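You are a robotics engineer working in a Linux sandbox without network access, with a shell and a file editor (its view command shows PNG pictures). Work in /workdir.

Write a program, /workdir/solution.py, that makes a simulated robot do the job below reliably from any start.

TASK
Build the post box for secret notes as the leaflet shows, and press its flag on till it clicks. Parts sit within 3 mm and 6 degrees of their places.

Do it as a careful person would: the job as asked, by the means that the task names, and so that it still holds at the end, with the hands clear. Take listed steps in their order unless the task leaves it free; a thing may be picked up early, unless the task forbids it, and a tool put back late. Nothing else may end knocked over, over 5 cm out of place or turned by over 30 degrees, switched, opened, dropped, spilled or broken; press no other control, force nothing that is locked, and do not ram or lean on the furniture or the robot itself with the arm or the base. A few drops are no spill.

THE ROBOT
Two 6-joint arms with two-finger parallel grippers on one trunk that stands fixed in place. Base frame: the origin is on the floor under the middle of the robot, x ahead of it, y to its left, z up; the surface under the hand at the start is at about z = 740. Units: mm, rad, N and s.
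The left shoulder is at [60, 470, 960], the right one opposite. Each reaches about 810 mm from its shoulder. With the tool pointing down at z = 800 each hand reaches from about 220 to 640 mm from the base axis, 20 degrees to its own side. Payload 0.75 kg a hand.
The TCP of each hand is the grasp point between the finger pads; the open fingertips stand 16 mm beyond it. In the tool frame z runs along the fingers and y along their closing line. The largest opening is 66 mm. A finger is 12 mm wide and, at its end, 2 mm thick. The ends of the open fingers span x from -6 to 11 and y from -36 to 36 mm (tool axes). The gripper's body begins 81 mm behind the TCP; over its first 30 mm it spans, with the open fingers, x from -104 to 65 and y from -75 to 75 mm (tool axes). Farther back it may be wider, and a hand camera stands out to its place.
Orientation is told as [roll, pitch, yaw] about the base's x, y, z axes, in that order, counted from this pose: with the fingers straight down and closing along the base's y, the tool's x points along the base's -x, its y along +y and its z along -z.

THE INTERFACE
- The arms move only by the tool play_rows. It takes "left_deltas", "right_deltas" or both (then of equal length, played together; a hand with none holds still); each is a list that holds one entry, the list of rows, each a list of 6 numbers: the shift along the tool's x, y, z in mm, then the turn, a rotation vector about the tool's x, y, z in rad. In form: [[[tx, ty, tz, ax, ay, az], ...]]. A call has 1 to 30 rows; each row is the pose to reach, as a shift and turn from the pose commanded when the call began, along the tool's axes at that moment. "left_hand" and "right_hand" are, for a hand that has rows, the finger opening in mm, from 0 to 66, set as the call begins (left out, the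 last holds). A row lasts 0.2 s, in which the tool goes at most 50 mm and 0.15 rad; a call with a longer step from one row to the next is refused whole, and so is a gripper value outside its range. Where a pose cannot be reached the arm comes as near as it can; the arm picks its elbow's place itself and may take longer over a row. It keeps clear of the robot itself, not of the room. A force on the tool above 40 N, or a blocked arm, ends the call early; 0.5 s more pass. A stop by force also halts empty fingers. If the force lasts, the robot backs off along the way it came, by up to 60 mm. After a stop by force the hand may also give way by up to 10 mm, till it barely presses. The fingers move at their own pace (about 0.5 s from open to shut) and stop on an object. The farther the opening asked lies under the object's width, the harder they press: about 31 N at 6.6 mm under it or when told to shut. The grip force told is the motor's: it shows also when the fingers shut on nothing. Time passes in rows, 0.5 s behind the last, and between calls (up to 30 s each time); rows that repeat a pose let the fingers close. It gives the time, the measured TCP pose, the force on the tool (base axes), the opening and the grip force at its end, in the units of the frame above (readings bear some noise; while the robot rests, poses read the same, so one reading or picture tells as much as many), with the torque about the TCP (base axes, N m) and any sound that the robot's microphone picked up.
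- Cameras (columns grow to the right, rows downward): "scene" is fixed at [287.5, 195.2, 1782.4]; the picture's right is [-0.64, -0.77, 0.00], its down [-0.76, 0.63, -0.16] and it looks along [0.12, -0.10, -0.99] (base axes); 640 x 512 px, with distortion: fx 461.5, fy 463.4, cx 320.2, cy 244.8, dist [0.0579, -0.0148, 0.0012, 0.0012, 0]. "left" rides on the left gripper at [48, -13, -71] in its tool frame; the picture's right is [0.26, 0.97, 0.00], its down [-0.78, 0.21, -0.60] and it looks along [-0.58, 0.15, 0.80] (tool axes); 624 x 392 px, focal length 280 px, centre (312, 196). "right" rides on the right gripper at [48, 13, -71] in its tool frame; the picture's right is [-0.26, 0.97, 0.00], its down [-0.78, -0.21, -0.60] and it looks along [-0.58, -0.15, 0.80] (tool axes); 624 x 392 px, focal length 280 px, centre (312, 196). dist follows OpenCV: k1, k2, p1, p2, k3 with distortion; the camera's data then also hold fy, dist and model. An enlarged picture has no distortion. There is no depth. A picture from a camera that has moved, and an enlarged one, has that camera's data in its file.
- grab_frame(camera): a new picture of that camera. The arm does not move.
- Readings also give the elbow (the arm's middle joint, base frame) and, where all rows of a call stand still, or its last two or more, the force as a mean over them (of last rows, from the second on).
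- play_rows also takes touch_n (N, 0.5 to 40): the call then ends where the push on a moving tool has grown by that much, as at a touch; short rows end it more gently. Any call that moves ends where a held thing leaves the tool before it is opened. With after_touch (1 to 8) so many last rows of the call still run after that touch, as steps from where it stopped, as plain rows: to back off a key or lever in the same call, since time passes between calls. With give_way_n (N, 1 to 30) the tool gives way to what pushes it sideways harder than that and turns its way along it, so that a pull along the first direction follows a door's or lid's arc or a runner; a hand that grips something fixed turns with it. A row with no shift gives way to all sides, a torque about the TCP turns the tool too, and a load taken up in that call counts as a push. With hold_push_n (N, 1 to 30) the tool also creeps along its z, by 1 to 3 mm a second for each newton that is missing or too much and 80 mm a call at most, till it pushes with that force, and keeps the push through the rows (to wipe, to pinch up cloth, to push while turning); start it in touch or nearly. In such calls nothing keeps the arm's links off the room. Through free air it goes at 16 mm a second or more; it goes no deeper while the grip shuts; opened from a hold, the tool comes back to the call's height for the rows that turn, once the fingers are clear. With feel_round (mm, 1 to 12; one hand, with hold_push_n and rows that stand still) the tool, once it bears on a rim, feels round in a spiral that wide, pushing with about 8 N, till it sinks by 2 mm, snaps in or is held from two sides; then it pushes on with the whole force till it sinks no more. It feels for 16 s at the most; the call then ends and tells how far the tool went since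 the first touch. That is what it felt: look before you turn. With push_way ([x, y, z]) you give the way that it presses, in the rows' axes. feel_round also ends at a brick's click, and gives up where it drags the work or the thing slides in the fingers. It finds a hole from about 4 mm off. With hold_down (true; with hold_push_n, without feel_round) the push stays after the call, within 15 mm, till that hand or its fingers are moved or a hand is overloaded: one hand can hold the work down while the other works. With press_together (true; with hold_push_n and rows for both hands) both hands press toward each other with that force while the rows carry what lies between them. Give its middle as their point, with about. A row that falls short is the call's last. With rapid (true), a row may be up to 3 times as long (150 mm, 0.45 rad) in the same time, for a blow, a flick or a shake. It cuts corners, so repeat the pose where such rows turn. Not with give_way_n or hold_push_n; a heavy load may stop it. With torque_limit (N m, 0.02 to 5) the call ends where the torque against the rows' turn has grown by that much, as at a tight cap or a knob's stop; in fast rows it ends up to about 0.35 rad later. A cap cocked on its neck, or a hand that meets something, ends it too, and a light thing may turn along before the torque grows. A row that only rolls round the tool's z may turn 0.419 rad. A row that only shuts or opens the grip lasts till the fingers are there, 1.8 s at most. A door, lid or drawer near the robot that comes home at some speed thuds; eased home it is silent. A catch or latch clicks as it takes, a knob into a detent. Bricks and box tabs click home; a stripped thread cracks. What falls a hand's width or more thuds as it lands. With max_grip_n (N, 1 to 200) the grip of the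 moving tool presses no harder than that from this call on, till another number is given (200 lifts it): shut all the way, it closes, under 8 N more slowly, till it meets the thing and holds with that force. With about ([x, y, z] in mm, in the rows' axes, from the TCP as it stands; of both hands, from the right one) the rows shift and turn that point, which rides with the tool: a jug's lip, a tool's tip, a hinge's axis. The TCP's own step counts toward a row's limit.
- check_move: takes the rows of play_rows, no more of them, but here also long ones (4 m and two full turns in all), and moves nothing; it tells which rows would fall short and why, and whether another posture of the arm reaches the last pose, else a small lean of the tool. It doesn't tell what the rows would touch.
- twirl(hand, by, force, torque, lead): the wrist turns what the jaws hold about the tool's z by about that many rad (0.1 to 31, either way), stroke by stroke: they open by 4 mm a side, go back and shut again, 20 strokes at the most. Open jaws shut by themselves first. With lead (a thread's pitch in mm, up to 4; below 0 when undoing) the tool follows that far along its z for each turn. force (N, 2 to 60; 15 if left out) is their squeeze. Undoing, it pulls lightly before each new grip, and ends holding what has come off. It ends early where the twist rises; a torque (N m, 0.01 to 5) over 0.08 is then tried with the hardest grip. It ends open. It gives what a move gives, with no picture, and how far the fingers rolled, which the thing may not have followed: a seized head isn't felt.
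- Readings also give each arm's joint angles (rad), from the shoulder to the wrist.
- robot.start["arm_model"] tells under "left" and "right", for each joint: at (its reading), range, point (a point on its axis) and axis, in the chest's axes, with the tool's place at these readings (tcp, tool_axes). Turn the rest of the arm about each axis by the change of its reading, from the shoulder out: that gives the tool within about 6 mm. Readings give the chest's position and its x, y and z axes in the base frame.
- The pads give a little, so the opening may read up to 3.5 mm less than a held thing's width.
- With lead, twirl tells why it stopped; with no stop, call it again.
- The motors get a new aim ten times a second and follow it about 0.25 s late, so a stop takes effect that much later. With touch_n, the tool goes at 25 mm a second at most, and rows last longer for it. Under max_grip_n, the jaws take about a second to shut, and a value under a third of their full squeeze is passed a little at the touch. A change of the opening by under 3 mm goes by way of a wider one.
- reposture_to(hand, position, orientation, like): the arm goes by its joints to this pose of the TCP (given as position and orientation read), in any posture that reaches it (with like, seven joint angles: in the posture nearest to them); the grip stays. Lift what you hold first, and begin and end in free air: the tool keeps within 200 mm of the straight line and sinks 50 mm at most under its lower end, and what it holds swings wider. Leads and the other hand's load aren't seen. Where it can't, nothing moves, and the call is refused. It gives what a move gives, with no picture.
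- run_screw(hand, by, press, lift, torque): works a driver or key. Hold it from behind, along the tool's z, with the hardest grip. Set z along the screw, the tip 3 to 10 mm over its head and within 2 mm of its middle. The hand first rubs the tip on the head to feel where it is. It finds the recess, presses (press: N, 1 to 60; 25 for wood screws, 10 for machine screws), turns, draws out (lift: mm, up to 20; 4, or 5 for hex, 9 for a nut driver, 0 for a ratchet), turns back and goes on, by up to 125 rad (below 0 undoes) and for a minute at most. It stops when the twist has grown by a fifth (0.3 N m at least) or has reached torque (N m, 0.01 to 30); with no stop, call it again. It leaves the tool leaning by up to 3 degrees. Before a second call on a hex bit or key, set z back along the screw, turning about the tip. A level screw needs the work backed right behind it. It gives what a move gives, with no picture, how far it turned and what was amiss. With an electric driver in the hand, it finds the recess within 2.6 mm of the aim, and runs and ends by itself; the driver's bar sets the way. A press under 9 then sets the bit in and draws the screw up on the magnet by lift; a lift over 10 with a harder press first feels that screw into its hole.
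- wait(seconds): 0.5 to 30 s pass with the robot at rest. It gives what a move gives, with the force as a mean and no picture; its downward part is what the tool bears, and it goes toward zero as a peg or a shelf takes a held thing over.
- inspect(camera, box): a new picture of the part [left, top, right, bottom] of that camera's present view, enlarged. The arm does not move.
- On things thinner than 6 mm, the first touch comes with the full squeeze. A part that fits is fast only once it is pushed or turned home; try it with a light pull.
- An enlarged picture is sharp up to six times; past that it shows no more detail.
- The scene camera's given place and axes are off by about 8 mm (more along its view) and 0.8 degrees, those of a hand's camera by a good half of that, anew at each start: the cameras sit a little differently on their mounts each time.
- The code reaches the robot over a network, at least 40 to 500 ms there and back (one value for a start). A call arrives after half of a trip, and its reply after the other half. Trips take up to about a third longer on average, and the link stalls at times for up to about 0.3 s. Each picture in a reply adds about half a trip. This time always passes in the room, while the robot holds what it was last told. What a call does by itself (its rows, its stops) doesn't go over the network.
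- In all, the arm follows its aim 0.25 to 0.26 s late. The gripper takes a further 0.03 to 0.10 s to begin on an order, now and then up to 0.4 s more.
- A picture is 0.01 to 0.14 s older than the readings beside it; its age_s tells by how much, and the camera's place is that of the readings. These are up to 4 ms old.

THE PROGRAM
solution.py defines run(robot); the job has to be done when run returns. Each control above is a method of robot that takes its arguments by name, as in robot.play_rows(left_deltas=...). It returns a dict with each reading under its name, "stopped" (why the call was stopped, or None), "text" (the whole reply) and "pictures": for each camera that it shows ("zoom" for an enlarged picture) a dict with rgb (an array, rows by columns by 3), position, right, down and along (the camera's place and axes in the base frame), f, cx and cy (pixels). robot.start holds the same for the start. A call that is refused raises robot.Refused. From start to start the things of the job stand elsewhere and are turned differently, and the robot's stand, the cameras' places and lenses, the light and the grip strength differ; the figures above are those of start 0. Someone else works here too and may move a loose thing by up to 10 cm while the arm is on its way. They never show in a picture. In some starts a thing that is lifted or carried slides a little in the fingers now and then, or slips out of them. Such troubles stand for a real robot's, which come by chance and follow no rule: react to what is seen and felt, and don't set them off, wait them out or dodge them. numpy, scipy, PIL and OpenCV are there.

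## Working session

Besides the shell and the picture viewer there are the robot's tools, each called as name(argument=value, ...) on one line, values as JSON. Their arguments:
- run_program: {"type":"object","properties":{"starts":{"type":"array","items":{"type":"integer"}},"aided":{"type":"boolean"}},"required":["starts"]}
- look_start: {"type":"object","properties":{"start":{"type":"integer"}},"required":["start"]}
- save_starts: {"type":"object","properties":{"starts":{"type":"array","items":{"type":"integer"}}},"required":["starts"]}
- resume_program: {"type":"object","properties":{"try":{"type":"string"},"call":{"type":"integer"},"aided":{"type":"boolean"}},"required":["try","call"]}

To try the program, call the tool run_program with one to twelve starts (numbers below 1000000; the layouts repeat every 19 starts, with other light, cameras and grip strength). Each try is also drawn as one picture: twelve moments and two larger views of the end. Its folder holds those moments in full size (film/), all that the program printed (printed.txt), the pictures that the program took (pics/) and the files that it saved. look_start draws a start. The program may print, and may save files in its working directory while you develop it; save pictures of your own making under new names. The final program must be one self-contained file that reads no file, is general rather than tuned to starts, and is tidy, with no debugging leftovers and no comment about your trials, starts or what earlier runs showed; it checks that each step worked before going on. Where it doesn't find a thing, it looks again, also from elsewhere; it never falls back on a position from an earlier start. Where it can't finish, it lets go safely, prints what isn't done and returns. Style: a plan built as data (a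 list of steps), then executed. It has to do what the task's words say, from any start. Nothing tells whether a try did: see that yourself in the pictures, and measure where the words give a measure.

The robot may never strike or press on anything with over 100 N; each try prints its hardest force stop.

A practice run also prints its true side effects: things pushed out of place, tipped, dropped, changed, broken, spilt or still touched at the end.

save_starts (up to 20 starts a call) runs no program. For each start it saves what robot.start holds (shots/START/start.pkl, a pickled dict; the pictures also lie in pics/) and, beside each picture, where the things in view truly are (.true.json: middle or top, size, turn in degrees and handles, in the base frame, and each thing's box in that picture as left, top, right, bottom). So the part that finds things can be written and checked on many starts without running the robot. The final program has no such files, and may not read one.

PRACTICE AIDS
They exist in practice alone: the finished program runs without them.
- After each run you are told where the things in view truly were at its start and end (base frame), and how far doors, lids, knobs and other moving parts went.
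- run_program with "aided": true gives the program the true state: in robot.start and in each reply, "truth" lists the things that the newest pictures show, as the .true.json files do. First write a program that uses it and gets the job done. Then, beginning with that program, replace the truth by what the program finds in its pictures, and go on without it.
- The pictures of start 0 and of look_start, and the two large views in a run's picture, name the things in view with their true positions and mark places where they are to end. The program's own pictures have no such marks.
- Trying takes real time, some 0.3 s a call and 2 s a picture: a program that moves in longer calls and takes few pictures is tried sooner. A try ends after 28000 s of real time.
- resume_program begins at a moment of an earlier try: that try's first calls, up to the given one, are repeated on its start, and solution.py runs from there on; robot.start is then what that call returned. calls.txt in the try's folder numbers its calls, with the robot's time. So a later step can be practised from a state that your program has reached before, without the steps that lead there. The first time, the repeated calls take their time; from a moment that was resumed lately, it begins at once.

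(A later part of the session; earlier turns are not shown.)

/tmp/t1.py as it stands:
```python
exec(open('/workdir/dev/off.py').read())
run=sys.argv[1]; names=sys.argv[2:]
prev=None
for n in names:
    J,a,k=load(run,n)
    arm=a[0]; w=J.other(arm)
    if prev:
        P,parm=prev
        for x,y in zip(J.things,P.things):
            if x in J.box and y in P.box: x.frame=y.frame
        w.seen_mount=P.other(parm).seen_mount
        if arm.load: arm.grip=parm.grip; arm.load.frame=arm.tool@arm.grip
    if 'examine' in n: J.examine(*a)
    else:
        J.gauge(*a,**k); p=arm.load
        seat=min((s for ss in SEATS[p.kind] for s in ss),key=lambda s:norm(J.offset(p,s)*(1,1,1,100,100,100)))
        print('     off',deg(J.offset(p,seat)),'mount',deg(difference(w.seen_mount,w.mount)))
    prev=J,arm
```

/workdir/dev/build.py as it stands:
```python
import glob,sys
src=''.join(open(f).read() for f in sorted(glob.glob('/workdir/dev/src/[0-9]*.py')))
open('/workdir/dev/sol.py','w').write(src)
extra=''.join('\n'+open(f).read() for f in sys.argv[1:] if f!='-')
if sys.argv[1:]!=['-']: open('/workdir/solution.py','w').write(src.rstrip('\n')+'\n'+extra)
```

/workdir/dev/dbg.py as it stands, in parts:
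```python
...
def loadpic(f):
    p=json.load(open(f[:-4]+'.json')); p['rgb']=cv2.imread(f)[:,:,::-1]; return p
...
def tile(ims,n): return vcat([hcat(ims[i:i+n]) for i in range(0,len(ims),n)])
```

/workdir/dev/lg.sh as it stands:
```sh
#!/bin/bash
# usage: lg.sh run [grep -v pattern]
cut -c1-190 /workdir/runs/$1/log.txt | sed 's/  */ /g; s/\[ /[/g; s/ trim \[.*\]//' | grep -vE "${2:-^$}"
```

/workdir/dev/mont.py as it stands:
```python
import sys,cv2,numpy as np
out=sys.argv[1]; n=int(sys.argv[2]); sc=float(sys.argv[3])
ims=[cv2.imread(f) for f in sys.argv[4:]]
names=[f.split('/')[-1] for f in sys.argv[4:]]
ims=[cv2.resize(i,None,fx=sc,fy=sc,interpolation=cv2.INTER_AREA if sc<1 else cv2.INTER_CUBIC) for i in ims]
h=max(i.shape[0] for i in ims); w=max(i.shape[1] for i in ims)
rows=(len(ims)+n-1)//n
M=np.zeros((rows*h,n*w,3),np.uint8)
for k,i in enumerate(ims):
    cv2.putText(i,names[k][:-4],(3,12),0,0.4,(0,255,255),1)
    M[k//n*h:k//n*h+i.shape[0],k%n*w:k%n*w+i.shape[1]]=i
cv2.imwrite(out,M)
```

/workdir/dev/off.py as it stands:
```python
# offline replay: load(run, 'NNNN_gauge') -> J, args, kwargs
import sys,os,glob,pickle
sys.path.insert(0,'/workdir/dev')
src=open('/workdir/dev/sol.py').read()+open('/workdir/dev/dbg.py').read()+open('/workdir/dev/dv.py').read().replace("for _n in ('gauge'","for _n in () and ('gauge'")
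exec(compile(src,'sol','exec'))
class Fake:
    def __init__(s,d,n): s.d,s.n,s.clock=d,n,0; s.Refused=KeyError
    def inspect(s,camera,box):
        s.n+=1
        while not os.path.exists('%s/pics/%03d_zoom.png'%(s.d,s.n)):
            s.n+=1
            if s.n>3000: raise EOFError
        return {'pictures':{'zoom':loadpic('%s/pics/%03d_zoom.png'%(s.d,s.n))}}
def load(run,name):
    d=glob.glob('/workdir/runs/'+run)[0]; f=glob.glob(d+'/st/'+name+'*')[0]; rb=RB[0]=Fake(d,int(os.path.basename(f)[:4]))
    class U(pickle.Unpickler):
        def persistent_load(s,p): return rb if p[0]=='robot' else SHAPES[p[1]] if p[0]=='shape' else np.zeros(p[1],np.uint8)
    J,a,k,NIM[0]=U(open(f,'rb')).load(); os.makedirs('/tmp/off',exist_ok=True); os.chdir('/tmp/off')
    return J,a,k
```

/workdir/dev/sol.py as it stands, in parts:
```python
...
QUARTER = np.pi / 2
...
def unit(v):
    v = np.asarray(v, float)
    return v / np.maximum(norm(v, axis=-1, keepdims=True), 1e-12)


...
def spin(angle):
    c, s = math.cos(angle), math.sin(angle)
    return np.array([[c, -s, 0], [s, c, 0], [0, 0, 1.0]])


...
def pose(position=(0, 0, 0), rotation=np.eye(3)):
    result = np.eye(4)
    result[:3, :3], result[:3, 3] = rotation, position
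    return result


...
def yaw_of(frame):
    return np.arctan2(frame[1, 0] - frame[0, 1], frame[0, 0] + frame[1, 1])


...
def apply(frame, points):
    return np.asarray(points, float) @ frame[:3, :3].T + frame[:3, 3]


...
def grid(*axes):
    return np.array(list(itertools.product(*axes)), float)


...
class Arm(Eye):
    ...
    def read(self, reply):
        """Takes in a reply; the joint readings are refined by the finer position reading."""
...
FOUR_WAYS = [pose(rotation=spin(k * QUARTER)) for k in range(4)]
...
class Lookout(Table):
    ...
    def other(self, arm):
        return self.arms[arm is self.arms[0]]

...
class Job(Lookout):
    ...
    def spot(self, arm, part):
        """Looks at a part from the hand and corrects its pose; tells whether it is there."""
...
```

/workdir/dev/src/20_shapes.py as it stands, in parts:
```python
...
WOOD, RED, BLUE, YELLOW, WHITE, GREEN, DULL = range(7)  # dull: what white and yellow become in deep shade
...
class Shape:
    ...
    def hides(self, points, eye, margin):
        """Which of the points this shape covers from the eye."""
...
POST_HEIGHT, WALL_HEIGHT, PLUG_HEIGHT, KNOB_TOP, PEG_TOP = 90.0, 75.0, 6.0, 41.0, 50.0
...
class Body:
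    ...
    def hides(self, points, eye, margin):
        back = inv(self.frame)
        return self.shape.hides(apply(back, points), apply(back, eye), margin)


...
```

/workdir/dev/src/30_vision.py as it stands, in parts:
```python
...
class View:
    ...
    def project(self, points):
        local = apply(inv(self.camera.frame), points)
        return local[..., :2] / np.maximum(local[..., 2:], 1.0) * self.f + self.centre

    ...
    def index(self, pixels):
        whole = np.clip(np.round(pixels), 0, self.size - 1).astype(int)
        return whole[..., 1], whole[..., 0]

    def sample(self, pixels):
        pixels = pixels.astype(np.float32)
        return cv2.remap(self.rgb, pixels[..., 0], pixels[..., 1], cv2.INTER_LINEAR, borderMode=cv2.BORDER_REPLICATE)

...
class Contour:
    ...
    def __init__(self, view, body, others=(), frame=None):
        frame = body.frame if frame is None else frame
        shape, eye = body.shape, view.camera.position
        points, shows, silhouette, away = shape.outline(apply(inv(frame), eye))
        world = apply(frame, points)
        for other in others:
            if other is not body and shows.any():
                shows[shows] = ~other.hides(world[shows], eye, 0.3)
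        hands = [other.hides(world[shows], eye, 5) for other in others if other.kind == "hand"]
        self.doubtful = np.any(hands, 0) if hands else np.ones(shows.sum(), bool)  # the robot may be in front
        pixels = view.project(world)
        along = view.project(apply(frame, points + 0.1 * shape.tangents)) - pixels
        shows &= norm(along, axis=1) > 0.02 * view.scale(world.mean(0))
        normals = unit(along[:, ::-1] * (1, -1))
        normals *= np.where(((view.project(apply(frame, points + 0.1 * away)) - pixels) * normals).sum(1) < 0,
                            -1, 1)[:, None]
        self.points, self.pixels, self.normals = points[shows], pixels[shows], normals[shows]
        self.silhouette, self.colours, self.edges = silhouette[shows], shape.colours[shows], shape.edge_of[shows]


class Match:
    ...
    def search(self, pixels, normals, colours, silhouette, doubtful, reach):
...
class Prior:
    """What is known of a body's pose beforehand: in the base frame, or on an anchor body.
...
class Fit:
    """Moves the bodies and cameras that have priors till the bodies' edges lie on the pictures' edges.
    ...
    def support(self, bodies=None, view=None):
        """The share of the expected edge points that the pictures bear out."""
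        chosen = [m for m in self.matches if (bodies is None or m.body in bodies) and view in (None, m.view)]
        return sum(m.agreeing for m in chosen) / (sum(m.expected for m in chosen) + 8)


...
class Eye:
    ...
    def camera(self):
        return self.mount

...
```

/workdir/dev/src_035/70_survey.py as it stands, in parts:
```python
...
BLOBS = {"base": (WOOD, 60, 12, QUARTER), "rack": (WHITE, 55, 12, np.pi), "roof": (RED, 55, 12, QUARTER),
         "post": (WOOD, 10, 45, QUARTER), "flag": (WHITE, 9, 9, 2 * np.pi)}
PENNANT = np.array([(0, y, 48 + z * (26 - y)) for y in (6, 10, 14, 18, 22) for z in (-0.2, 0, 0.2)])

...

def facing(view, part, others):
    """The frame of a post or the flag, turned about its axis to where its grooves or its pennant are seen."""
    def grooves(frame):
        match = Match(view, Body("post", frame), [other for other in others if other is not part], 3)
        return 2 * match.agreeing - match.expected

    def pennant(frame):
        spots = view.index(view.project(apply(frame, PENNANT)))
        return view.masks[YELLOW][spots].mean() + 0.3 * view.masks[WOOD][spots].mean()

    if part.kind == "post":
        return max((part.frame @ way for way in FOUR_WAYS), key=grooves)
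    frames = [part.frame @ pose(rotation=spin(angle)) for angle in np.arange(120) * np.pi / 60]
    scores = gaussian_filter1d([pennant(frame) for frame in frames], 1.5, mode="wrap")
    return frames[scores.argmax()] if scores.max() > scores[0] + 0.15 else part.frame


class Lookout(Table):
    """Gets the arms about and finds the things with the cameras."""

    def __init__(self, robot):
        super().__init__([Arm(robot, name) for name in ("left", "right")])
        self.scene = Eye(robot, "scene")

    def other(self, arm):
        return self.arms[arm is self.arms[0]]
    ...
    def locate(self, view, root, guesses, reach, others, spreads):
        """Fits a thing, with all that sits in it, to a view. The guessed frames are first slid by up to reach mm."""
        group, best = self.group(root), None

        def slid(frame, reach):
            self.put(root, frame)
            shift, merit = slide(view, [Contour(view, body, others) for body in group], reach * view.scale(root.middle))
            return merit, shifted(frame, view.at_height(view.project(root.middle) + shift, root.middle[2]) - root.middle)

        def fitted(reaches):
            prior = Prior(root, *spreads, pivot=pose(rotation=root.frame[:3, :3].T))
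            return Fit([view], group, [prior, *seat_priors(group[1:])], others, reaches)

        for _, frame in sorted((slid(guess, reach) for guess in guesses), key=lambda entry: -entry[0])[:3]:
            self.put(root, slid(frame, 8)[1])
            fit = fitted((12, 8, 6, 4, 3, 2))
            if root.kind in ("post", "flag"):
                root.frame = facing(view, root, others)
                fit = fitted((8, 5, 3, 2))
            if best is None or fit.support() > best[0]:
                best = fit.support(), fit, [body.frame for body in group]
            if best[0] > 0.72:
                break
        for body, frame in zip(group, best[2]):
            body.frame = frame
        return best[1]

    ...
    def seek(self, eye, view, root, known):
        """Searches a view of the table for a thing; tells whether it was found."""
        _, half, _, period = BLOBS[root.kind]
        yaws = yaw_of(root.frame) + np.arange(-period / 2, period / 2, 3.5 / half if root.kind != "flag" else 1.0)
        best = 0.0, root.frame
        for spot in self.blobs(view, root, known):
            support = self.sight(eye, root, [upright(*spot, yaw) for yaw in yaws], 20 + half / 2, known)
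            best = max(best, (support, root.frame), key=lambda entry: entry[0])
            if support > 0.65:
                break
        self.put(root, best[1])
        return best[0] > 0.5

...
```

```bash
cd /workdir; python - <<'E'
f='dev/src/30_vision.py'; s=open(f).read()
a='''        hands = [other.hides(world[shows], eye, 5) for other in others if other.kind == "hand"]
        self.doubtful = np.any(hands, 0) if hands else np.ones(shows.sum(), bool)  # the robot may be in front
'''
s=s.replace(a,'')
b='''        self.silhouette, self.colours, self.edges = silhouette[shows], shape.colours[shows], shape.edge_of[shows]
'''
s=s.replace(b,b+a)
open(f,'w').write(s)
E
python dev/build.py -; python /tmp/t1.py 035_start95 0483 0490 0497 0503 0510 0518 0525 0531 0538 0543_examine; cd /tmp/off; python /workdir/dev/mont.py /workdir/dev/a.png 1 1.0 v087.jpg v089.jpg v096.jpg
```

```text
 497     0 v087 gauge part [0.0, 0.1] box [0.0, 0.03] (0, 30) base [341.39  19.63 740.07] 97.28Traceback (most recent call last):
  File "/tmp/t1.py", line 15, in <module>
    J.gauge(*a,**k); p=arm.load
    ~~~~~~~^^^^^^^^
  File "sol", line 1688, in gauge
solmod.Trouble: can't make out the roof at the box
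[ WARN:0@0.017] global loadsave.cpp:275 findDecoder imread_('v089.jpg'): can't open/read file: check file path/integrity
[ WARN:0@0.017] global loadsave.cpp:275 findDecoder imread_('v096.jpg'): can't open/read file: check file path/integrity
Traceback (most recent call last):
  File "/workdir/dev/mont.py", line 5, in <module>
    ims=[cv2.resize(i,None,fx=sc,fy=sc,interpolation=cv2.INTER_AREA if sc<1 else cv2.INTER_CUBIC) for i in ims]
         ~~~~~~~~~~^^^^^^^^^^^^^^^^^^^^^^^^^^^^^^^^^^^^^^^^^^^^^^^^^^^^^^^^^^^^^^^^^^^^^^^^^^^^^^
cv2.error: OpenCV(4.12.0) /io/opencv/modules/imgproc/src/resize.cpp:4208: error: (-215:Assertion failed) !ssize.empty() in function 'resize'
```

View /workdir/dev/a.png

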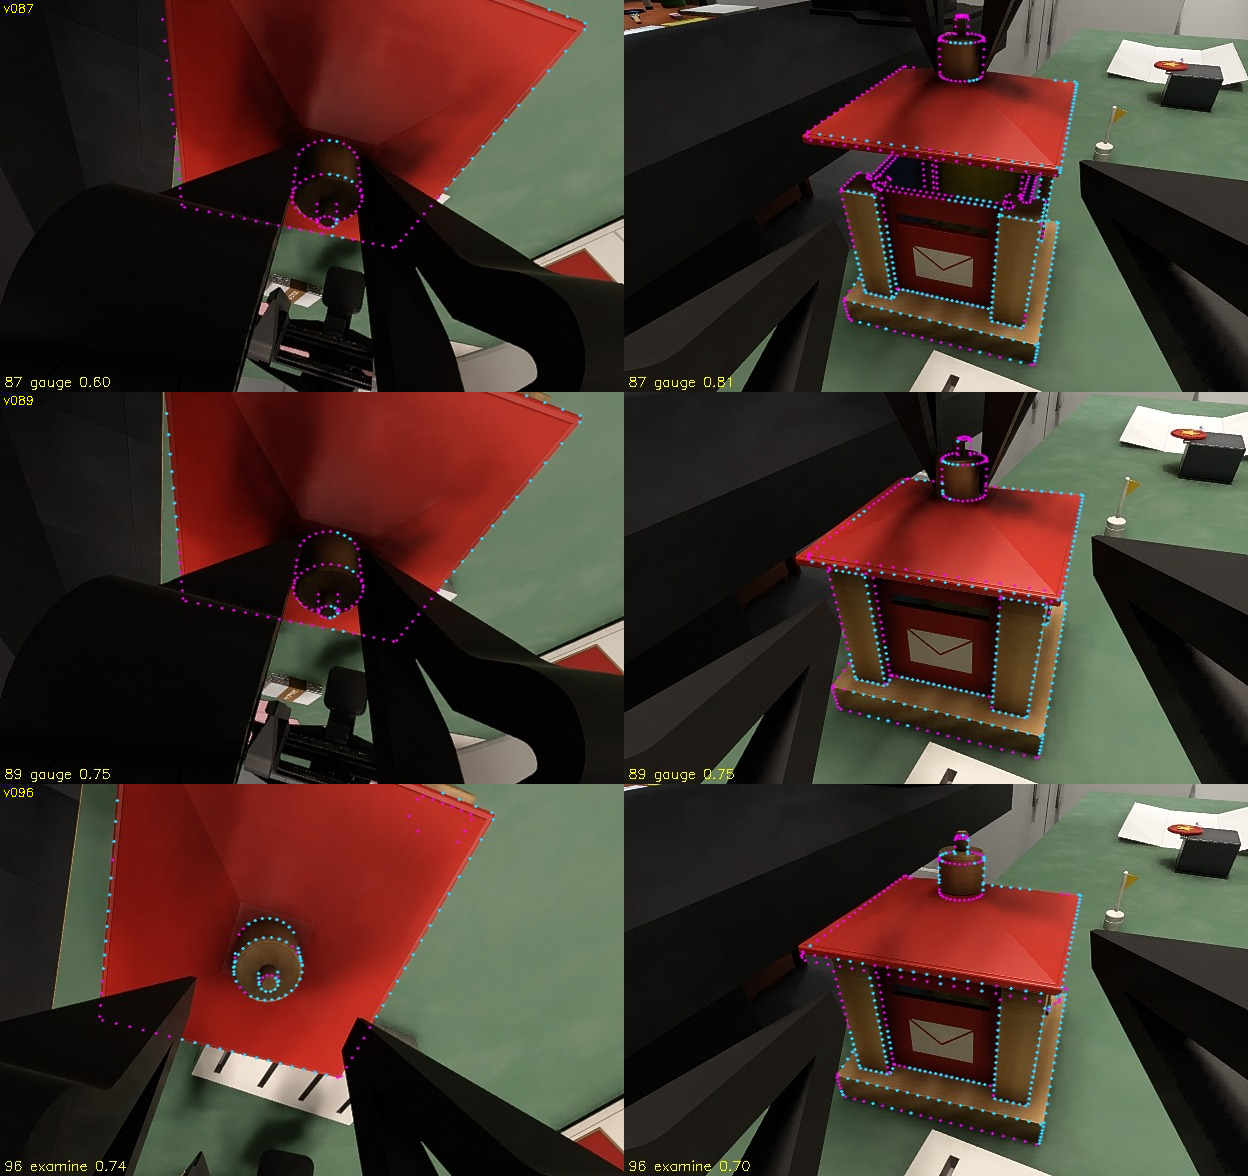

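```bash
cd /workdir; ls runs/035_start95/pics | grep png | tail -60 | tr '\n' ' '; echo; ls runs/035_start95/pics | grep -c png; sed -n '480,490p' runs/035_start95/calls.txt | cut -c1-150; du -sh runs; df -h /workdir | tail -1
```

```text
427_zoom.png 428_zoom.png 438_zoom.png 439_zoom.png 442_zoom.png 454_zoom.png 455_zoom.png 461_zoom.png 462_zoom.png 468_zoom.png 469_zoom.png 478_zoom.png 479_zoom.png 484_zoom.png 497_zoom.png 498_zoom.png 504_zoom.png 505_zoom.png 512_zoom.png 513_zoom.png 522_zoom.png 523_zoom.png 528_zoom.png 537_zoom.png 538_zoom.png 544_zoom.png 545_zoom.png 551_zoom.png 552_zoom.png 558_zoom.png 559_zoom.png 565_zoom.png 566_zoom.png 573_zoom.png 574_zoom.png 580_zoom.png 581_zoom.png 587_zoom.png 588_zoom.png 594_zoom.png 595_zoom.png 599_zoom.png 600_zoom.png 603_zoom.png 612_zoom.png 613_zoom.png 619_zoom.png 620_zoom.png 626_zoom.png 627_zoom.png 632_zoom.png 633_zoom.png 639_zoom.png 640_zoom.png 644_zoom.png 645_zoom.png 646_zoom.png 647_zoom.png 651_zoom.png 652_zoom.png 
176
480 1031.4 s play_rows
481 1033.0 s play_rows
482 1037.6 s play_rows
483 1043.1 s play_rows
484 1043.2 s inspect
485 1043.4 s inspect
486 1045.9 s play_rows
487 1046.7 s play_rows
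488 1048.7 s play_rows
489 1052.1 s play_rows
490 1054.7 s play_rows
1.1G	runs
/dev/vda        252G  2.5G   79G   4% /
```

```bash
cd /workdir; python - <<'E'
f='dev/off.py'; s=open(f).read()
i=s.index('class Fake'); j=s.index('def load')
s=s[:i]+'''class Fake:
    def __init__(s,d,n):
        s.d,s.n,s.clock=d,n,0; s.Refused=KeyError
        calls=[int(l.split()[0]) for l in open(d+'/calls.txt') if l.split()[-1:]==['inspect']]
        pics=sorted(glob.glob(d+'/pics/*_zoom.png'),key=lambda f:int(os.path.basename(f).split('_')[0]))
        assert len(calls)==len(pics),(len(calls),len(pics))
        s.todo=[(c,p) for c,p in zip(calls,pics) if c>n]
    def inspect(s,camera,box):
        s.n,p=s.todo.pop(0)
        return {'pictures':{'zoom':loadpic(p)}}
'''+s[j:]
open(f,'w').write(s)
E
python /tmp/t1.py 035_start95 0483 0490 0497 0503 0510 0518 0525 0531 0538 0543_examine; cd /tmp/off; python /workdir/dev/mont.py /workdir/dev/a.png 1 1.0 v087.jpg v089.jpg v096.jpg
```

```text
 485     0 v087 gauge part [0.6, 0.71] box [0.0, 0.85] (0, 12) base [343.92  19.78 739.95] 97.28
     off [-0.25 -2.25 27.13 -0.28 -0.1  -0.06] mount [-1.01  0.56  1.35 -0.04 -0.03  0.25]
 492     0 v088 gauge part [0.77, 0.8] box [0.0, 0.86] (0, 5.0) base [344.09  19.52 739.92] 97.38
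     off [ 2.73  0.19 15.46  0.42 -0.03 -0.07] mount [-1.75  2.12  1.35  0.01 -0.01  0.19]
 499     0 v089 gauge part [0.76, 0.78] box [0.11, 0.86] (0, 5.0) base [344.18  19.87 739.48] 97.22
     off [ 7.06  0.45  5.99  0.5  -2.16 -0.51] mount [-1.83  2.19  2.59 -0.07 -0.26  0.13]
 505     0 v090 gauge part [0.75, 0.8] box [0.0, 0.84] (0, 5.0) base [343.92  19.7  739.45] 97.33
     off [ 6.16 -0.73 18.47  0.17 -1.63 -0.16] mount [-2.52  2.18  2.71 -0.   -0.17  0.1 ]
 512     0 v091 gauge part [0.72, 0.78] box [0.0, 0.84] (0, 5.0) base [344.47  19.59 739.79] 97.33
     off [10.61  0.33  5.76  0.56 -2.95  0.03] mount [-2.36  2.76  2.67  0.02 -0.25  0.13]
 520     0 v092 gauge part [0.78, 0.8] box [0.0, 0.88] (0, 5.0) base [344.44  19.52 739.76] 97.27
     off [ 9.48  0.21 17.2  -0.12  0.83  0.08] mount [-2.66  2.19  2.81 -0.05 -0.25  0.08]
 527     0 v093 gauge part [0.75, 0.77] box [0.11, 0.85] (0, 5.0) base [344.    19.86 740.61] 97.5
     off [12.82  1.02  5.57 -0.3  -3.09 -1.35] mount [-2.95  2.93  2.76  0.17  0.03  0.09]
 533     0 v094 gauge part [0.78, 0.79] box [0.11, 0.88] (0, 5.0) base [344.09  19.46 739.74] 97.35
     off [11.05  0.08 17.87 -0.22 -3.26 -0.95] mount [-3.46  1.97  2.99  0.03 -0.15  0.07]
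 540     0 v095 gauge part [0.8, 0.8] box [0.33, 0.86] (0, 5.0) base [344.28  19.37 739.79] 97.15
     off [ 8.23 -0.12  5.12 -0.14 -2.93 -0.14] mount [-3.08  1.44  2.85 -0.15 -0.25  0.11]
 545     0 v096 examine 0.70 0.57 [-5.76 -0.48  4.21] [ 0.43  2.72 -0.74]
```

View /workdir/dev/a.png

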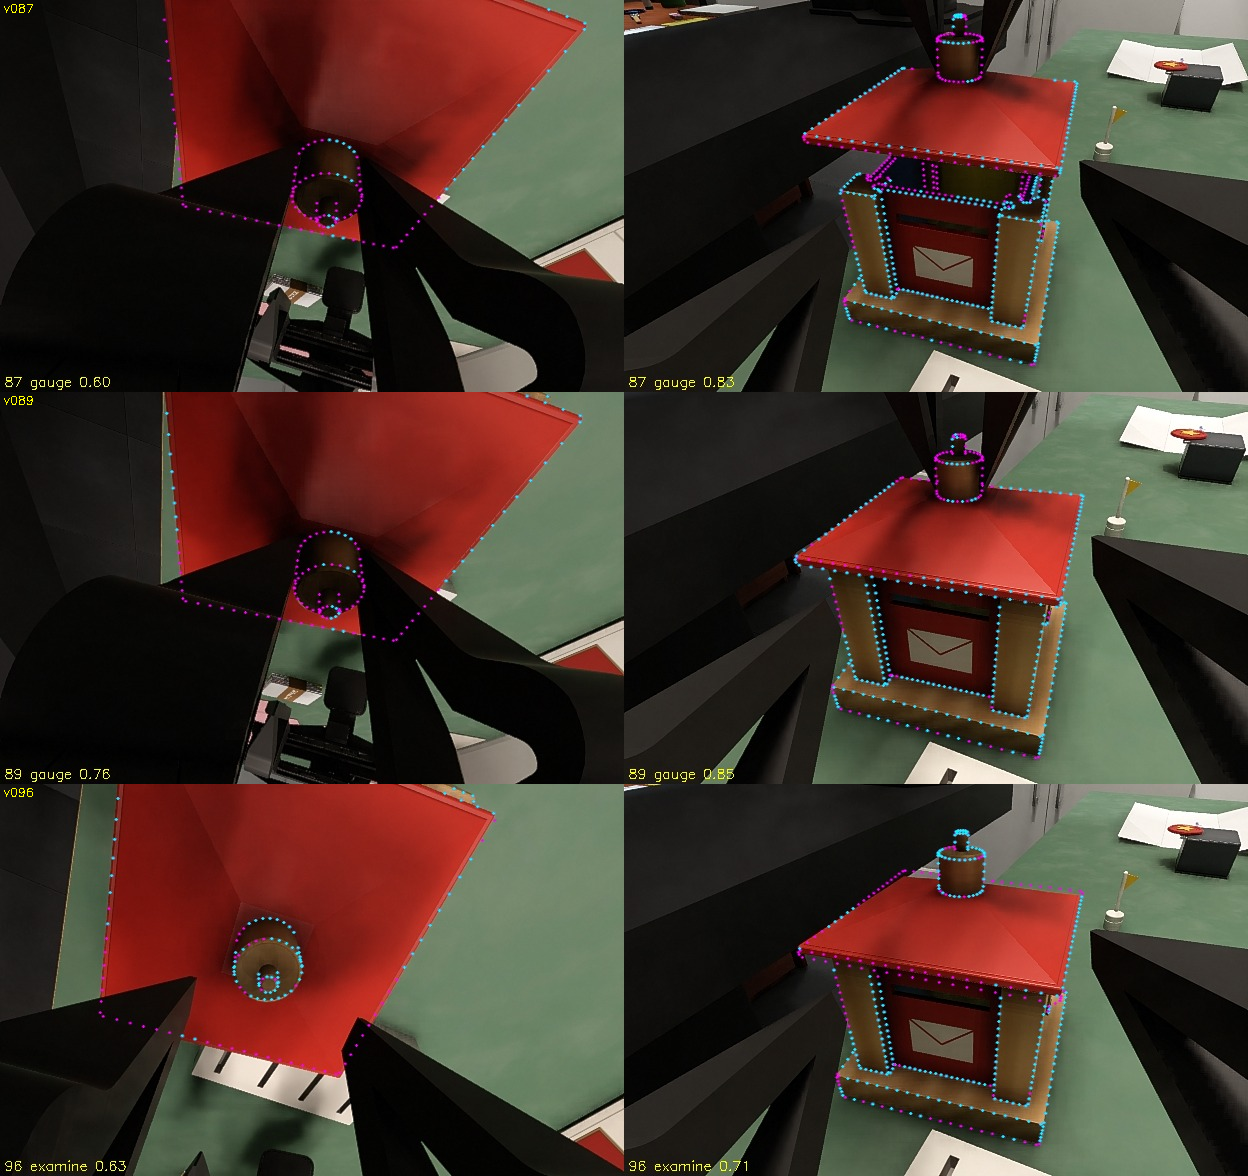

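```bash
cd /workdir; for r in 113 95 104; do echo $r; dev/lg.sh 035_start$r "sink|down" | grep -B2 "doesn't stand" | cut -c1-150 | head -8; done; cat dev/lay.py; dev/lg.sh 035_start113 "sink|down" | head -24
```

```text
113
 68 118 build left post 0.02 [329.79 208.13 740. ] [-42. -42. 6.] [0. 0. 62.] 10.0
 70 135 v029 spot 0.80 0.8 [330.45 211.88 741.28] -88.3
stand the four posts in the base, grooves facing each other: the post doesn't stand as it seemed to
--
 80 142 build left post 0.02 [329.81 208.1 740. ] [-42. -42. 6.] [0. 0. 62.] 10.0
 82 159 v039 spot 0.65 0.65 [330.96 211.54 741.14] -88.1
stand the four posts in the base, grooves facing each other: the post doesn't stand as it seemed to
--
95
 122 250 build left post 1.77 [470.37 340.29 740.9 ] [-42. 42. 6.] [0. 0. 62.] 29.0
 125 266 v030 spot 0.63 0.63 [473.77 346.79 744.42] -85.3
stand the four posts in the base, grooves facing each other: the post doesn't stand as it seemed to
104
 189 358 build left post 0.02 [275.67 199.2 740. ] [-42. -42. 6.] [0. 0. 62.] 10.0
 193 378 v041 spot 0.74 0.74 [275.94 203.16 739.72] -89.8
stand the four posts in the base, grooves facing each other: the post doesn't stand as it seemed to
import pickle,numpy as np,cv2
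from sol import *
L=pickle.load(open('/workdir/dev/layouts.pkl','rb'))
def tframe(t): return upright(*t['centre'][:2],np.radians(t['yaw']),t['foot_top_z'][0])
def bodies(T):
    g=lambda n:[t for t in T if n in t['name']]
    B=[Body('base',tframe(g('box base')[0]))]+[Body('post',tframe(t)) for t in g('grooved')]
    red=g('slotted')[0]['centre']; B.append(Body('rack',upright(red[0]+57,red[1],0)))
    B+=[Body({RED:'red',BLUE:'blue',YELLOW:'yellow'}[c]+' wall',upright(red[0]+57+x,red[1],0,746)) for x,c in RACK_SLOTS]
    B+=[Body('roof',tframe(g('roof')[0])),Body('flag',tframe(g('flag')[0])@pose((0,-8.5,0)))]
    return B
S=.42
def px(p): p=np.array(p,float); return np.stack([(430-p[...,1])*S,(780-p[...,0])*S],-1).round().astype(np.int32)
def draw(B,label,extra=(),T=()):
    im=np.full((int(600*S),int(800*S),3),255,np.uint8)
    for y in (470,-470): cv2.circle(im,tuple(px((60,y)).tolist()),int(590*S),(200,200,200),1,cv2.LINE_AA)
    col={'base':(0,120,200),'post':(0,0,0),'rack':(150,150,150),'roof':(0,0,255),'flag':(0,160,0)}
    for b in B:
        c=b.corners[[0,2,6,4]]; cv2.polylines(im,[px(c)],True,col.get(b.kind,(255,0,0)),1,cv2.LINE_AA)
        if b.kind in('base',): cv2.line(im,tuple(px(b.position).tolist()),tuple(px(apply(b.frame,(62,0,0))).tolist()),(0,120,200))
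        if b.kind=='post': cv2.line(im,tuple(px(b.position).tolist()),tuple(px(apply(b.frame,(25,25,0))).tolist()),(0,0,0))
    for f,c in extra: cv2.polylines(im,[px(apply(f,grid((-62,62),(-62,62),(0,))[[0,1,3,2]]))],True,c,1,cv2.LINE_AA)
    for t in T:
        if t['name'] in('leaflet','seal holder','note bundle'):
            cv2.polylines(im,[px(apply(tframe(t),grid((-.5,.5),(-.5,.5),(0,))[[0,1,3,2]]*t['size']))],True,(200,0,200),1,cv2.LINE_AA)
    cv2.putText(im,label,(3,im.shape[0]-5),0,.45,(0,0,0),1); im[-1]=0; im[:,-1]=0; return im
def sheet(ims,n=5):
    ims=ims+[ims[0]*0]*(-len(ims)%n); return np.vstack([np.hstack(ims[i:i+n]) for i in range(0,len(ims),n)])
if __name__=='__main__':
    cv2.imwrite('a.png',sheet([draw(bodies(L[k]),str(k),T=L[k]) for k in sorted(L)]))
    print([ (k,[t['yaw'] for t in L[k] if 'box base' in t['name']][0]) for k in sorted(L)])
 6 8 v001 sight 0.96 scene base [340.73 76.28 729.22] 21.7
 7 8 v002 sight 0.59 scene rack [379.59 -123.97 735.22] 0.1
 8 8 v003 sight 0.59 scene rack [379.59 -123.95 735.21] 0.1
 9 8 v004 sight 0.28 scene rack [724.08 340.01 729.97] 17.2
 10 8 v005 sight 0.28 scene rack [418.26 -391.28 749.64] -6.7
 11 8 v006 sight 0.38 scene rack [775.46 325.31 719.44] -78.4
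 12 8 walls ['red wall', 'blue wall', 'yellow wall', 'blue wall']
 13 8 v007 sight 0.79 scene roof [495.17 308.26 723.53] 24.9
 14 8 v008 sight 0.92 scene post [325.63 191. 718.73] -106.1
 15 8 v009 sight 0.89 scene post [493.42 185.91 734.18] -73.5
 16 8 v010 sight 0.49 scene post [385.31 311.01 757.55] -130.5
 17 8 v011 sight 0.90 scene post [342.2 319.83 726.49] 22.5
 18 8 v012 sight 0.57 scene post [383.11 308.43 767. ] -41.0
 19 8 v013 sight 0.13 scene post [379.18 -354.59 742.23] -114.2
 20 8 v014 sight 0.30 scene post [721.22 313.43 740.49] 14.5
 21 8 v015 sight 0.48 scene post [828.05 20.75 765.65] 3.1
 22 8 v016 sight 0.57 scene post [380.15 309.3 758.27] -21.4
 23 8 v017 sight 0.21 scene flag [328.07 -93.2 740.13] 51.3
 24 8 v018 sight 0.78 scene flag [469.89 107.94 741.92] -90.4
 24 8 v019 clutter 684
 58 114 misfits [0.53 0.66 1.18 1. 1.15 1.13 0.92 0.36 0.67 0.76 0.3 0.64 0.58 0.54] [346.41 95.84 740. ] 21.608596979539712
 60 118 v020 sight 0.96 scene base [348.35 96.47 729.3 ] 21.6
 61 118 v021 sight 0.75 scene rack [386.94 -103.9 735.41] 0.0
 62 118 v022 sight 0.89 scene roof [502.09 327.73 726.56] 24.8
```

```bash
cd /workdir; python dev/mont.py dev/a.png 3 0.75 runs/035_start113/v029.jpg runs/035_start95/v030.jpg runs/035_start104/v041.jpg runs/035_start113/v008.jpg runs/035_start113/v012.jpg runs/035_start113/v019.jpg
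```

```text
(no output)
```

View /workdir/dev/a.png

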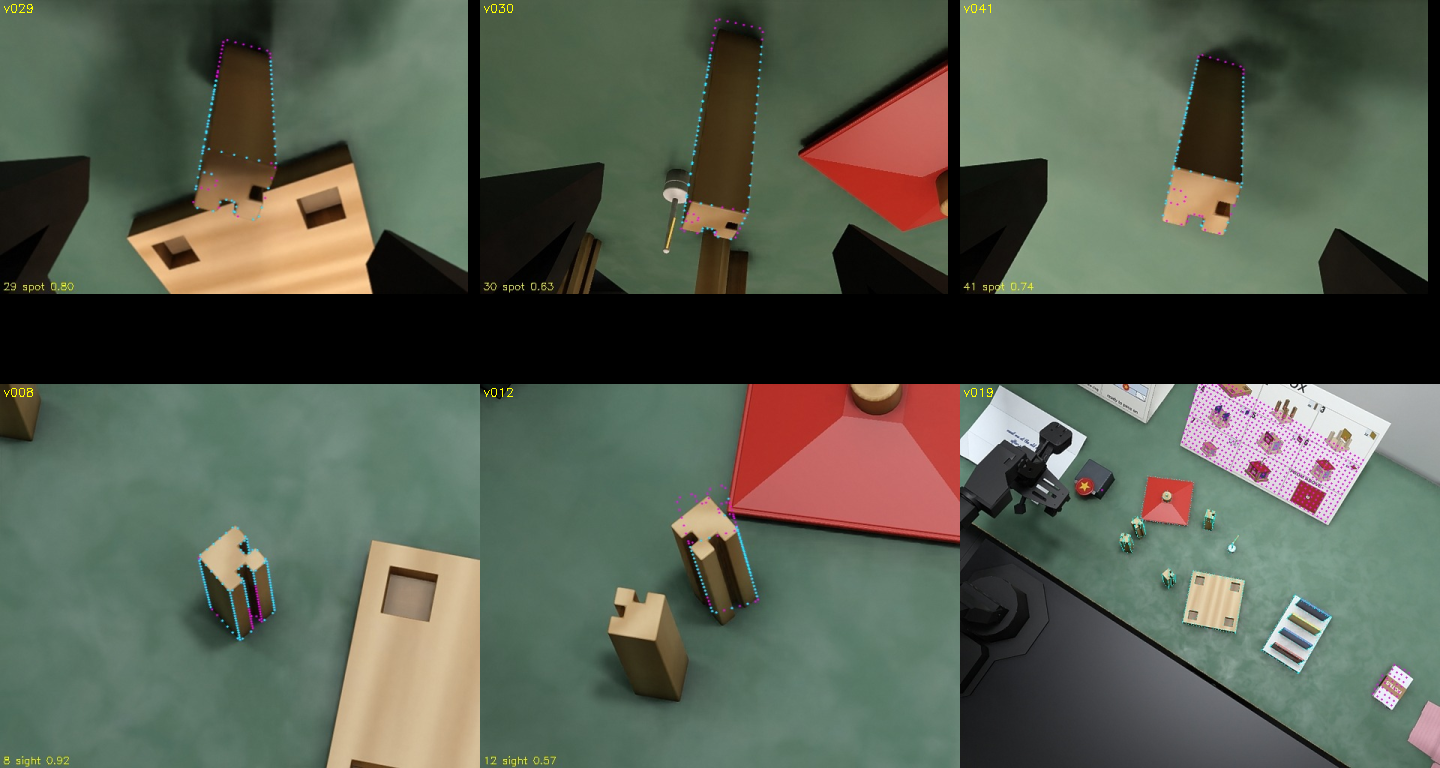

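```bash
cd /workdir; python - <<'E'
f='dev/src/70_survey.py'; s=open(f).read()
a=s.index('def facing('); b=s.index('class Lookout')
s=s[:a]+'''def facing(view, part):
    """The frame of a post or the flag, turned about its axis to where its grooves or its pennant are seen."""
    def notch(frame):
        spots = [view.project(apply(frame, NOTCH + (0, y, 0))) for y in (-5.5, 0, 5.5)]
        left, middle, right = np.log(view.sample(np.array(spots)).mean(1) + 20)
        return min(norm(middle - left), norm(middle - right), 0.6)

    def pennant(frame):
        spots = view.index(view.project(apply(frame, PENNANT)))
        return view.masks[YELLOW][spots].mean() + 0.3 * view.masks[WOOD][spots].mean()

    if part.kind == "post":
        frames = [part.frame @ way for way in FOUR_WAYS]
        notches = np.array([notch(frame) for frame in frames])
        scores = notches + np.roll(notches, -1)
    else:
        frames = [part.frame @ pose(rotation=spin(angle)) for angle in np.arange(120) * np.pi / 60]
        scores = gaussian_filter1d([pennant(frame) for frame in frames], 1.5, mode="wrap")
    return frames[scores.argmax()] if scores.max() > scores[0] + 0.15 else part.frame


'''+s[b:]
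s=s.replace('''PENNANT = np''','''NOTCH = grid((6.5, 7.5, 8.5), (-1, 0, 1), (POST_HEIGHT,))
PENNANT = np''')
s=s.replace("facing(view, root, others)","facing(view, root)")
s=s.replace('"post": (WOOD, 10, 45, QUARTER)','"post": (WOOD, 10, 45, 2 * np.pi)')
s=s.replace("yaws = yaw_of(root.frame) + np.arange(-period / 2, period / 2, 3.5 / half if root.kind != \"flag\" else 1.0)","yaws = yaw_of(root.frame) + np.arange(-period / 2, period / 2, 1.0 if root.kind == \"flag\" else min(3.5 / half, 0.2))")
s=s.replace("key=lambda entry: -entry[0])[:3]:","key=lambda entry: -entry[0])[:5]:").replace("if best[0] > 0.72:","if best[0] > 0.78:")
open(f,'w').write(s)
E
python dev/build.py -
cat > /tmp/t2.py <<'E'
exec(open('/workdir/dev/off.py').read())
def quiet(*w): pass
import multiprocessing as mp
def one(f):
    run,n=f.split('/')[-3],f.split('/')[-1][:4]
    J,a,k=load(run,n+'_spot'); arm,part=a; was=(part.holder or part).frame
    got=[]; globals()['note']=lambda *w: got.append(w)
    ok=J.spot(*a); w=got[0]
    return '%s %s %-11s %s sup %.2f %.2f d %s yaw %.1f'%(run[9:],n,part.kind,ok,w[0].support(),w[2],(part.holder or part).position-was[:3,3],w[4])
fs=sorted(glob.glob('/workdir/runs/'+sys.argv[1]+'*/st/*_spot.pkl'))
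with mp.Pool(2) as P:
    for r in P.map(one,fs):
        if len(sys.argv)<3 or re.search(sys.argv[2],r): print(r)
E
python /tmp/t2.py 035 "post|flag"
```

```text
104 0065 post        True sup 0.90 0.90 d [-0.35  2.49  0.69] yaw -0.5
104 0116 post        True sup 0.92 0.92 d [1.65 1.41 0.63] yaw 0.8
104 0153 post        True sup 0.87 0.87 d [0.9  2.84 1.06] yaw -0.7
104 0192 post        True sup 0.80 0.80 d [ 0.43  4.16 -0.1 ] yaw 0.4
104 0201 post        True sup 0.83 0.83 d [-0.21  3.6  -0.23] yaw 0.4
104 0234 flag        True sup 0.74 0.74 d [1.82 1.82 2.89] yaw 0.2
104 0248 flag        True sup 0.81 0.81 d [-0.04  0.56  2.04] yaw 0.5
104 0441 flag        True sup 0.80 0.80 d [0.91 0.17 0.47] yaw -1.4
109 0081 post        True sup 0.90 0.90 d [-1.32 -0.62  0.33] yaw 0.6
109 0114 post        True sup 0.67 0.67 d [-1.97 -1.29  0.91] yaw 3.5
109 0208 post        True sup 0.89 0.89 d [-0.9   1.09 -0.76] yaw -0.3
109 0258 post        True sup 0.83 0.83 d [-1.69  0.53 -0.13] yaw -0.5
109 0500 flag        True sup 0.77 0.77 d [-1.43  1.05  0.25] yaw 0.1
113 0069 post        True sup 0.80 0.80 d [0.83 2.29 0.3 ] yaw 1.4
113 0081 post        True sup 0.64 0.64 d [1.3  2.33 0.81] yaw 2.2
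113 0094 post        True sup 0.72 0.72 d [1.09 2.31 0.31] yaw 1.7
113 0106 post        True sup 0.70 0.70 d [1.03 2.27 0.41] yaw 0.2
113 0118 post        True sup 0.67 0.67 d [2.67 1.89 1.28] yaw 1.0
95 0067 flag        True sup 0.85 0.85 d [-1.53  4.43  1.13] yaw -0.0
95 0087 flag        True sup 0.85 0.85 d [0.54 0.34 2.18] yaw 0.4
95 0089 post        True sup 0.88 0.88 d [-0.11  3.2   0.29] yaw -0.0
95 0104 post        True sup 0.92 0.92 d [0.09 0.52 0.88] yaw -0.2
95 0124 post        True sup 0.84 0.84 d [ 1.21 -0.07 -0.21] yaw 0.6
95 0136 post        True sup 0.88 0.88 d [-3.56  4.24 -0.37] yaw -0.2
95 0199 post        True sup 0.88 0.88 d [-0.46  2.41  0.62] yaw -0.4
95 0247 post        True sup 0.93 0.93 d [0.88 3.49 0.98] yaw -0.1
95 0281 post        True sup 0.92 0.92 d [2.15 5.36 0.58] yaw 0.1
95 0547 flag        True sup 0.75 0.75 d [1.54 6.08 1.96] yaw 0.3
97 0079 post        True sup 0.90 0.90 d [-0.35 -0.85  0.75] yaw -0.6
97 0133 post        True sup 0.86 0.86 d [-1.07  2.74 -0.68] yaw 0.6
97 0184 post        True sup 0.91 0.91 d [0.88 5.38 0.13] yaw 0.2
97 0216 post        True sup 0.91 0.91 d [0.82 2.45 0.66] yaw -0.9
97 0463 flag        True sup 0.80 0.80 d [-1.88  2.49  0.06] yaw 8.7
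99 0090 post        True sup 0.87 0.87 d [-0.42  0.45  0.55] yaw -0.4
99 0124 post        True sup 0.89 0.89 d [1.14 0.47 0.92] yaw -9.9
99 0156 post        True sup 0.88 0.88 d [-0.17 -0.06  0.44] yaw -0.4
99 0191 post        True sup 0.80 0.80 d [-0.2   1.41 -0.27] yaw 0.2
99 0411 flag        True sup 0.77 0.77 d [-0.44 -0.11  0.95] yaw 0.5
```

```bash
cd /workdir; dev/lg.sh 035_start97 "sink|down" | grep -i "flag" | head; dev/lg.sh 035_start97 "sink|down" | tail -14; python - <<'E'
import pickle
L=pickle.load(open('dev/layouts.pkl','rb'))
for k in (2,): print([(t['name'],t['centre'],t['yaw']) for t in L[k] if 'flag' in t['name']])
E
```

```text
 14 10 v008 sight 0.82 scene flag [557.52 17.78 742.37] -35.9
 60 131 v017 sight 0.82 scene flag [571.4 17.05 742.79] -36.9
 461 1099 build left flag 1.63 [573.12 21.47 740. ] [0. 0. 132.] [0. 0. 13.5] 39.0
 455 1087 l tried [-1.78 -0.54 2.03 0.62 -0.77 0.08] F [-1.4 1.6 0.8] w 20.9 3.0
 461 1099 v073 examine 0.88 0.85 [1.45 -0.99 0.57] [-0.44 -0.71 -1.14]
 461 1099 build left flag 1.63 [573.12 21.47 740. ] [0. 0. 132.] [0. 0. 13.5] 39.0
 464 1110 v074 spot 0.80 0.8 [571.24 23.96 740.06] 8.7
 471 1121 l closed [0.2 0.49 1.47 0.33 -0.37 -0.44] F [4.3 -4.3 0.2] w 16.7
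 476 1133 v075 gauge part [0.74, 0.73] box [0.79, 0.84] (0, 12) base [312.88 -55.52 738.46] 1.43
 483 1144 v076 gauge part [0.73, 0.76] box [0.79, 0.84] (0, 5.0) base [312.72 -55.43 739.06] 1.46
 483 1144 l ready [0.44 0.41 17.92 -0.45 -0.16 -1.67] F [0.7 0.9 2.1] w 16.7
 490 1160 v077 gauge part [0.71, 0.81] box [0.84, 0.86] (0, 5.0) base [312.93 -55.82 739.04] 1.39
 490 1160 l tried [-0.71 -0.28 1.96 -1.65 1.11 0.1 ] F [0.3 -1.2 0.7] w 16.7 2.1
 call 492 play_rows heard: snap
 496 1173 v078 examine 0.86 0.82 [-0.16 -0.36 0.39] [0.02 -0.21 -1.7 ]
The post box is built.
real time 1114 cpu 175
[('flag', [580.0, 35.0, 769.0], -36.0)]
```

```bash
cd /workdir; python dev/mont.py dev/a.png 1 1.2 runs/035_start97/v074.jpg runs/035_start97/v076.jpg runs/035_start97/v078.jpg; python -c "
import cv2
a=cv2.imread('dev/a.png'); b=cv2.imread('runs/035_start97/v017.jpg'); b=cv2.resize(b[60:452],(768,470)); a[:470,-748:]=b[:,:748]; cv2.imwrite('dev/a.png',a)"
```

```text
(no output)
```

View /workdir/dev/a.png

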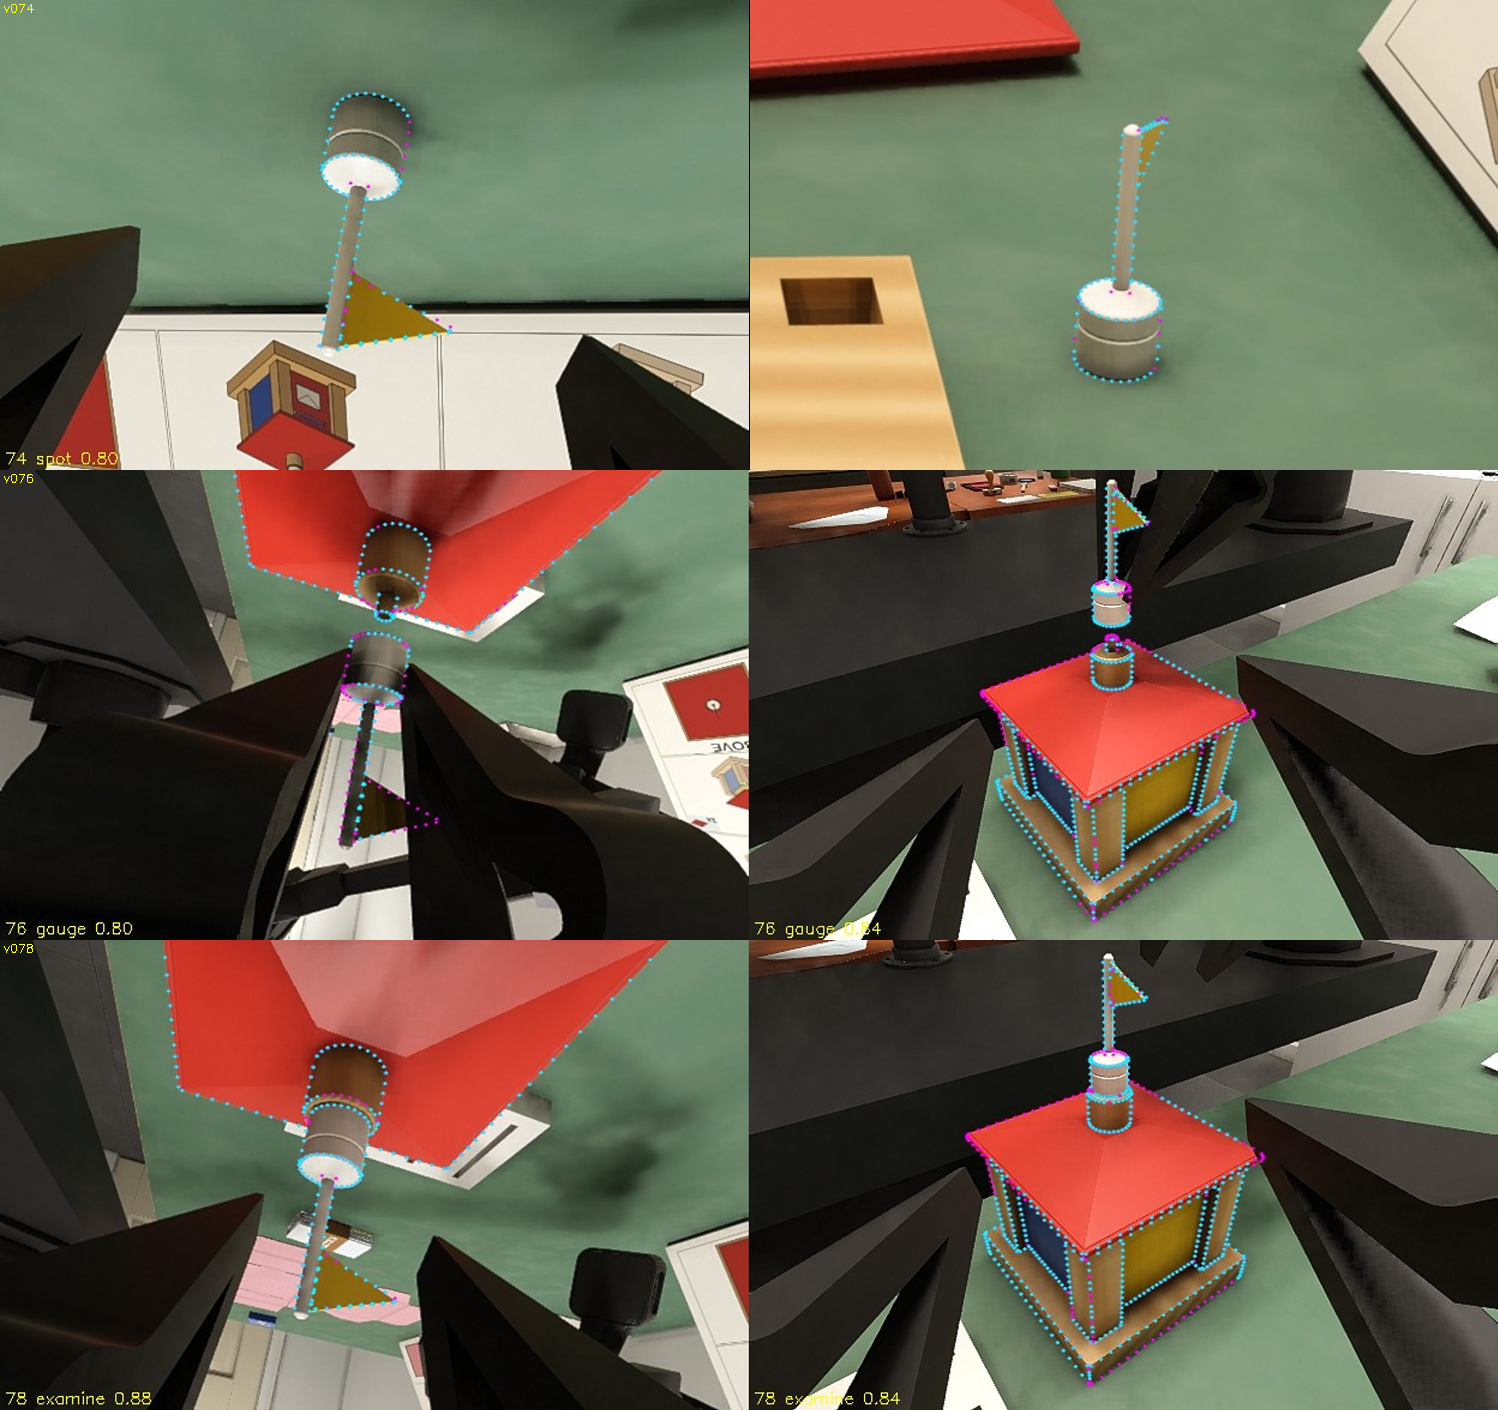

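```bash
cd /workdir; cat > /tmp/t3.py <<'E'
exec(open('/workdir/dev/off.py').read())
L=pickle.load(open('/workdir/dev/layouts.pkl','rb'))
ims=[]
for run,n in (('104','0234'),('109','0500'),('95','0067'),('97','0463'),('99','0411')):
    J,a,k=load('035_start'+run,n+'_spot'); arm,part=a
    got=[]; globals()['note']=lambda *w: got.append(w)
    J.spot(*a); fit=got[0][0]; view=fit.matches[0].view
    ty=[t['yaw'] for t in L[int(run)%19] if 'flag' in t['name']][0]
    print(run,'true',ty,'fit',np.degrees(yaw_of(part.frame)).round(1),'view elev',np.degrees(np.arcsin(-unit(part.middle-view.camera.position)[2])).round())
    part.frame=pose(part.position,spin(np.radians(ty)))
    Fit([view],[part],[Prior(part,(10,10,10),(0.01,0.01,1e-4))],[],(3,2,2))
    g=np.stack(np.meshgrid(np.arange(-4,30,.1),np.arange(62,34,-.1)),-1)
    P=apply(part.frame,np.dstack([np.zeros(g.shape[:2]),g]))
    im=np.ascontiguousarray(view.sample(view.project(P))[:,:,::-1].astype(np.uint8))
    cv2.polylines(im,[np.array([((y+4)*10,(62-z)*10) for y,z in ((2,40),(26,48),(2,56))],np.int32)],True,(255,0,255),1)
    ims.append(im)
cv2.imwrite('/workdir/dev/a.png',tile(ims,3))
E
python /tmp/t3.py
```

```text
104 true -121.0 fit -120.7 view elev 45.0
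109 true -143.0 fit -144.0 view elev 35.0
95 true -39.0 fit -38.7 view elev 63.0
97 true -36.0 fit -28.2 view elev 28.0
99 true -62.0 fit -61.6 view elev 35.0
```

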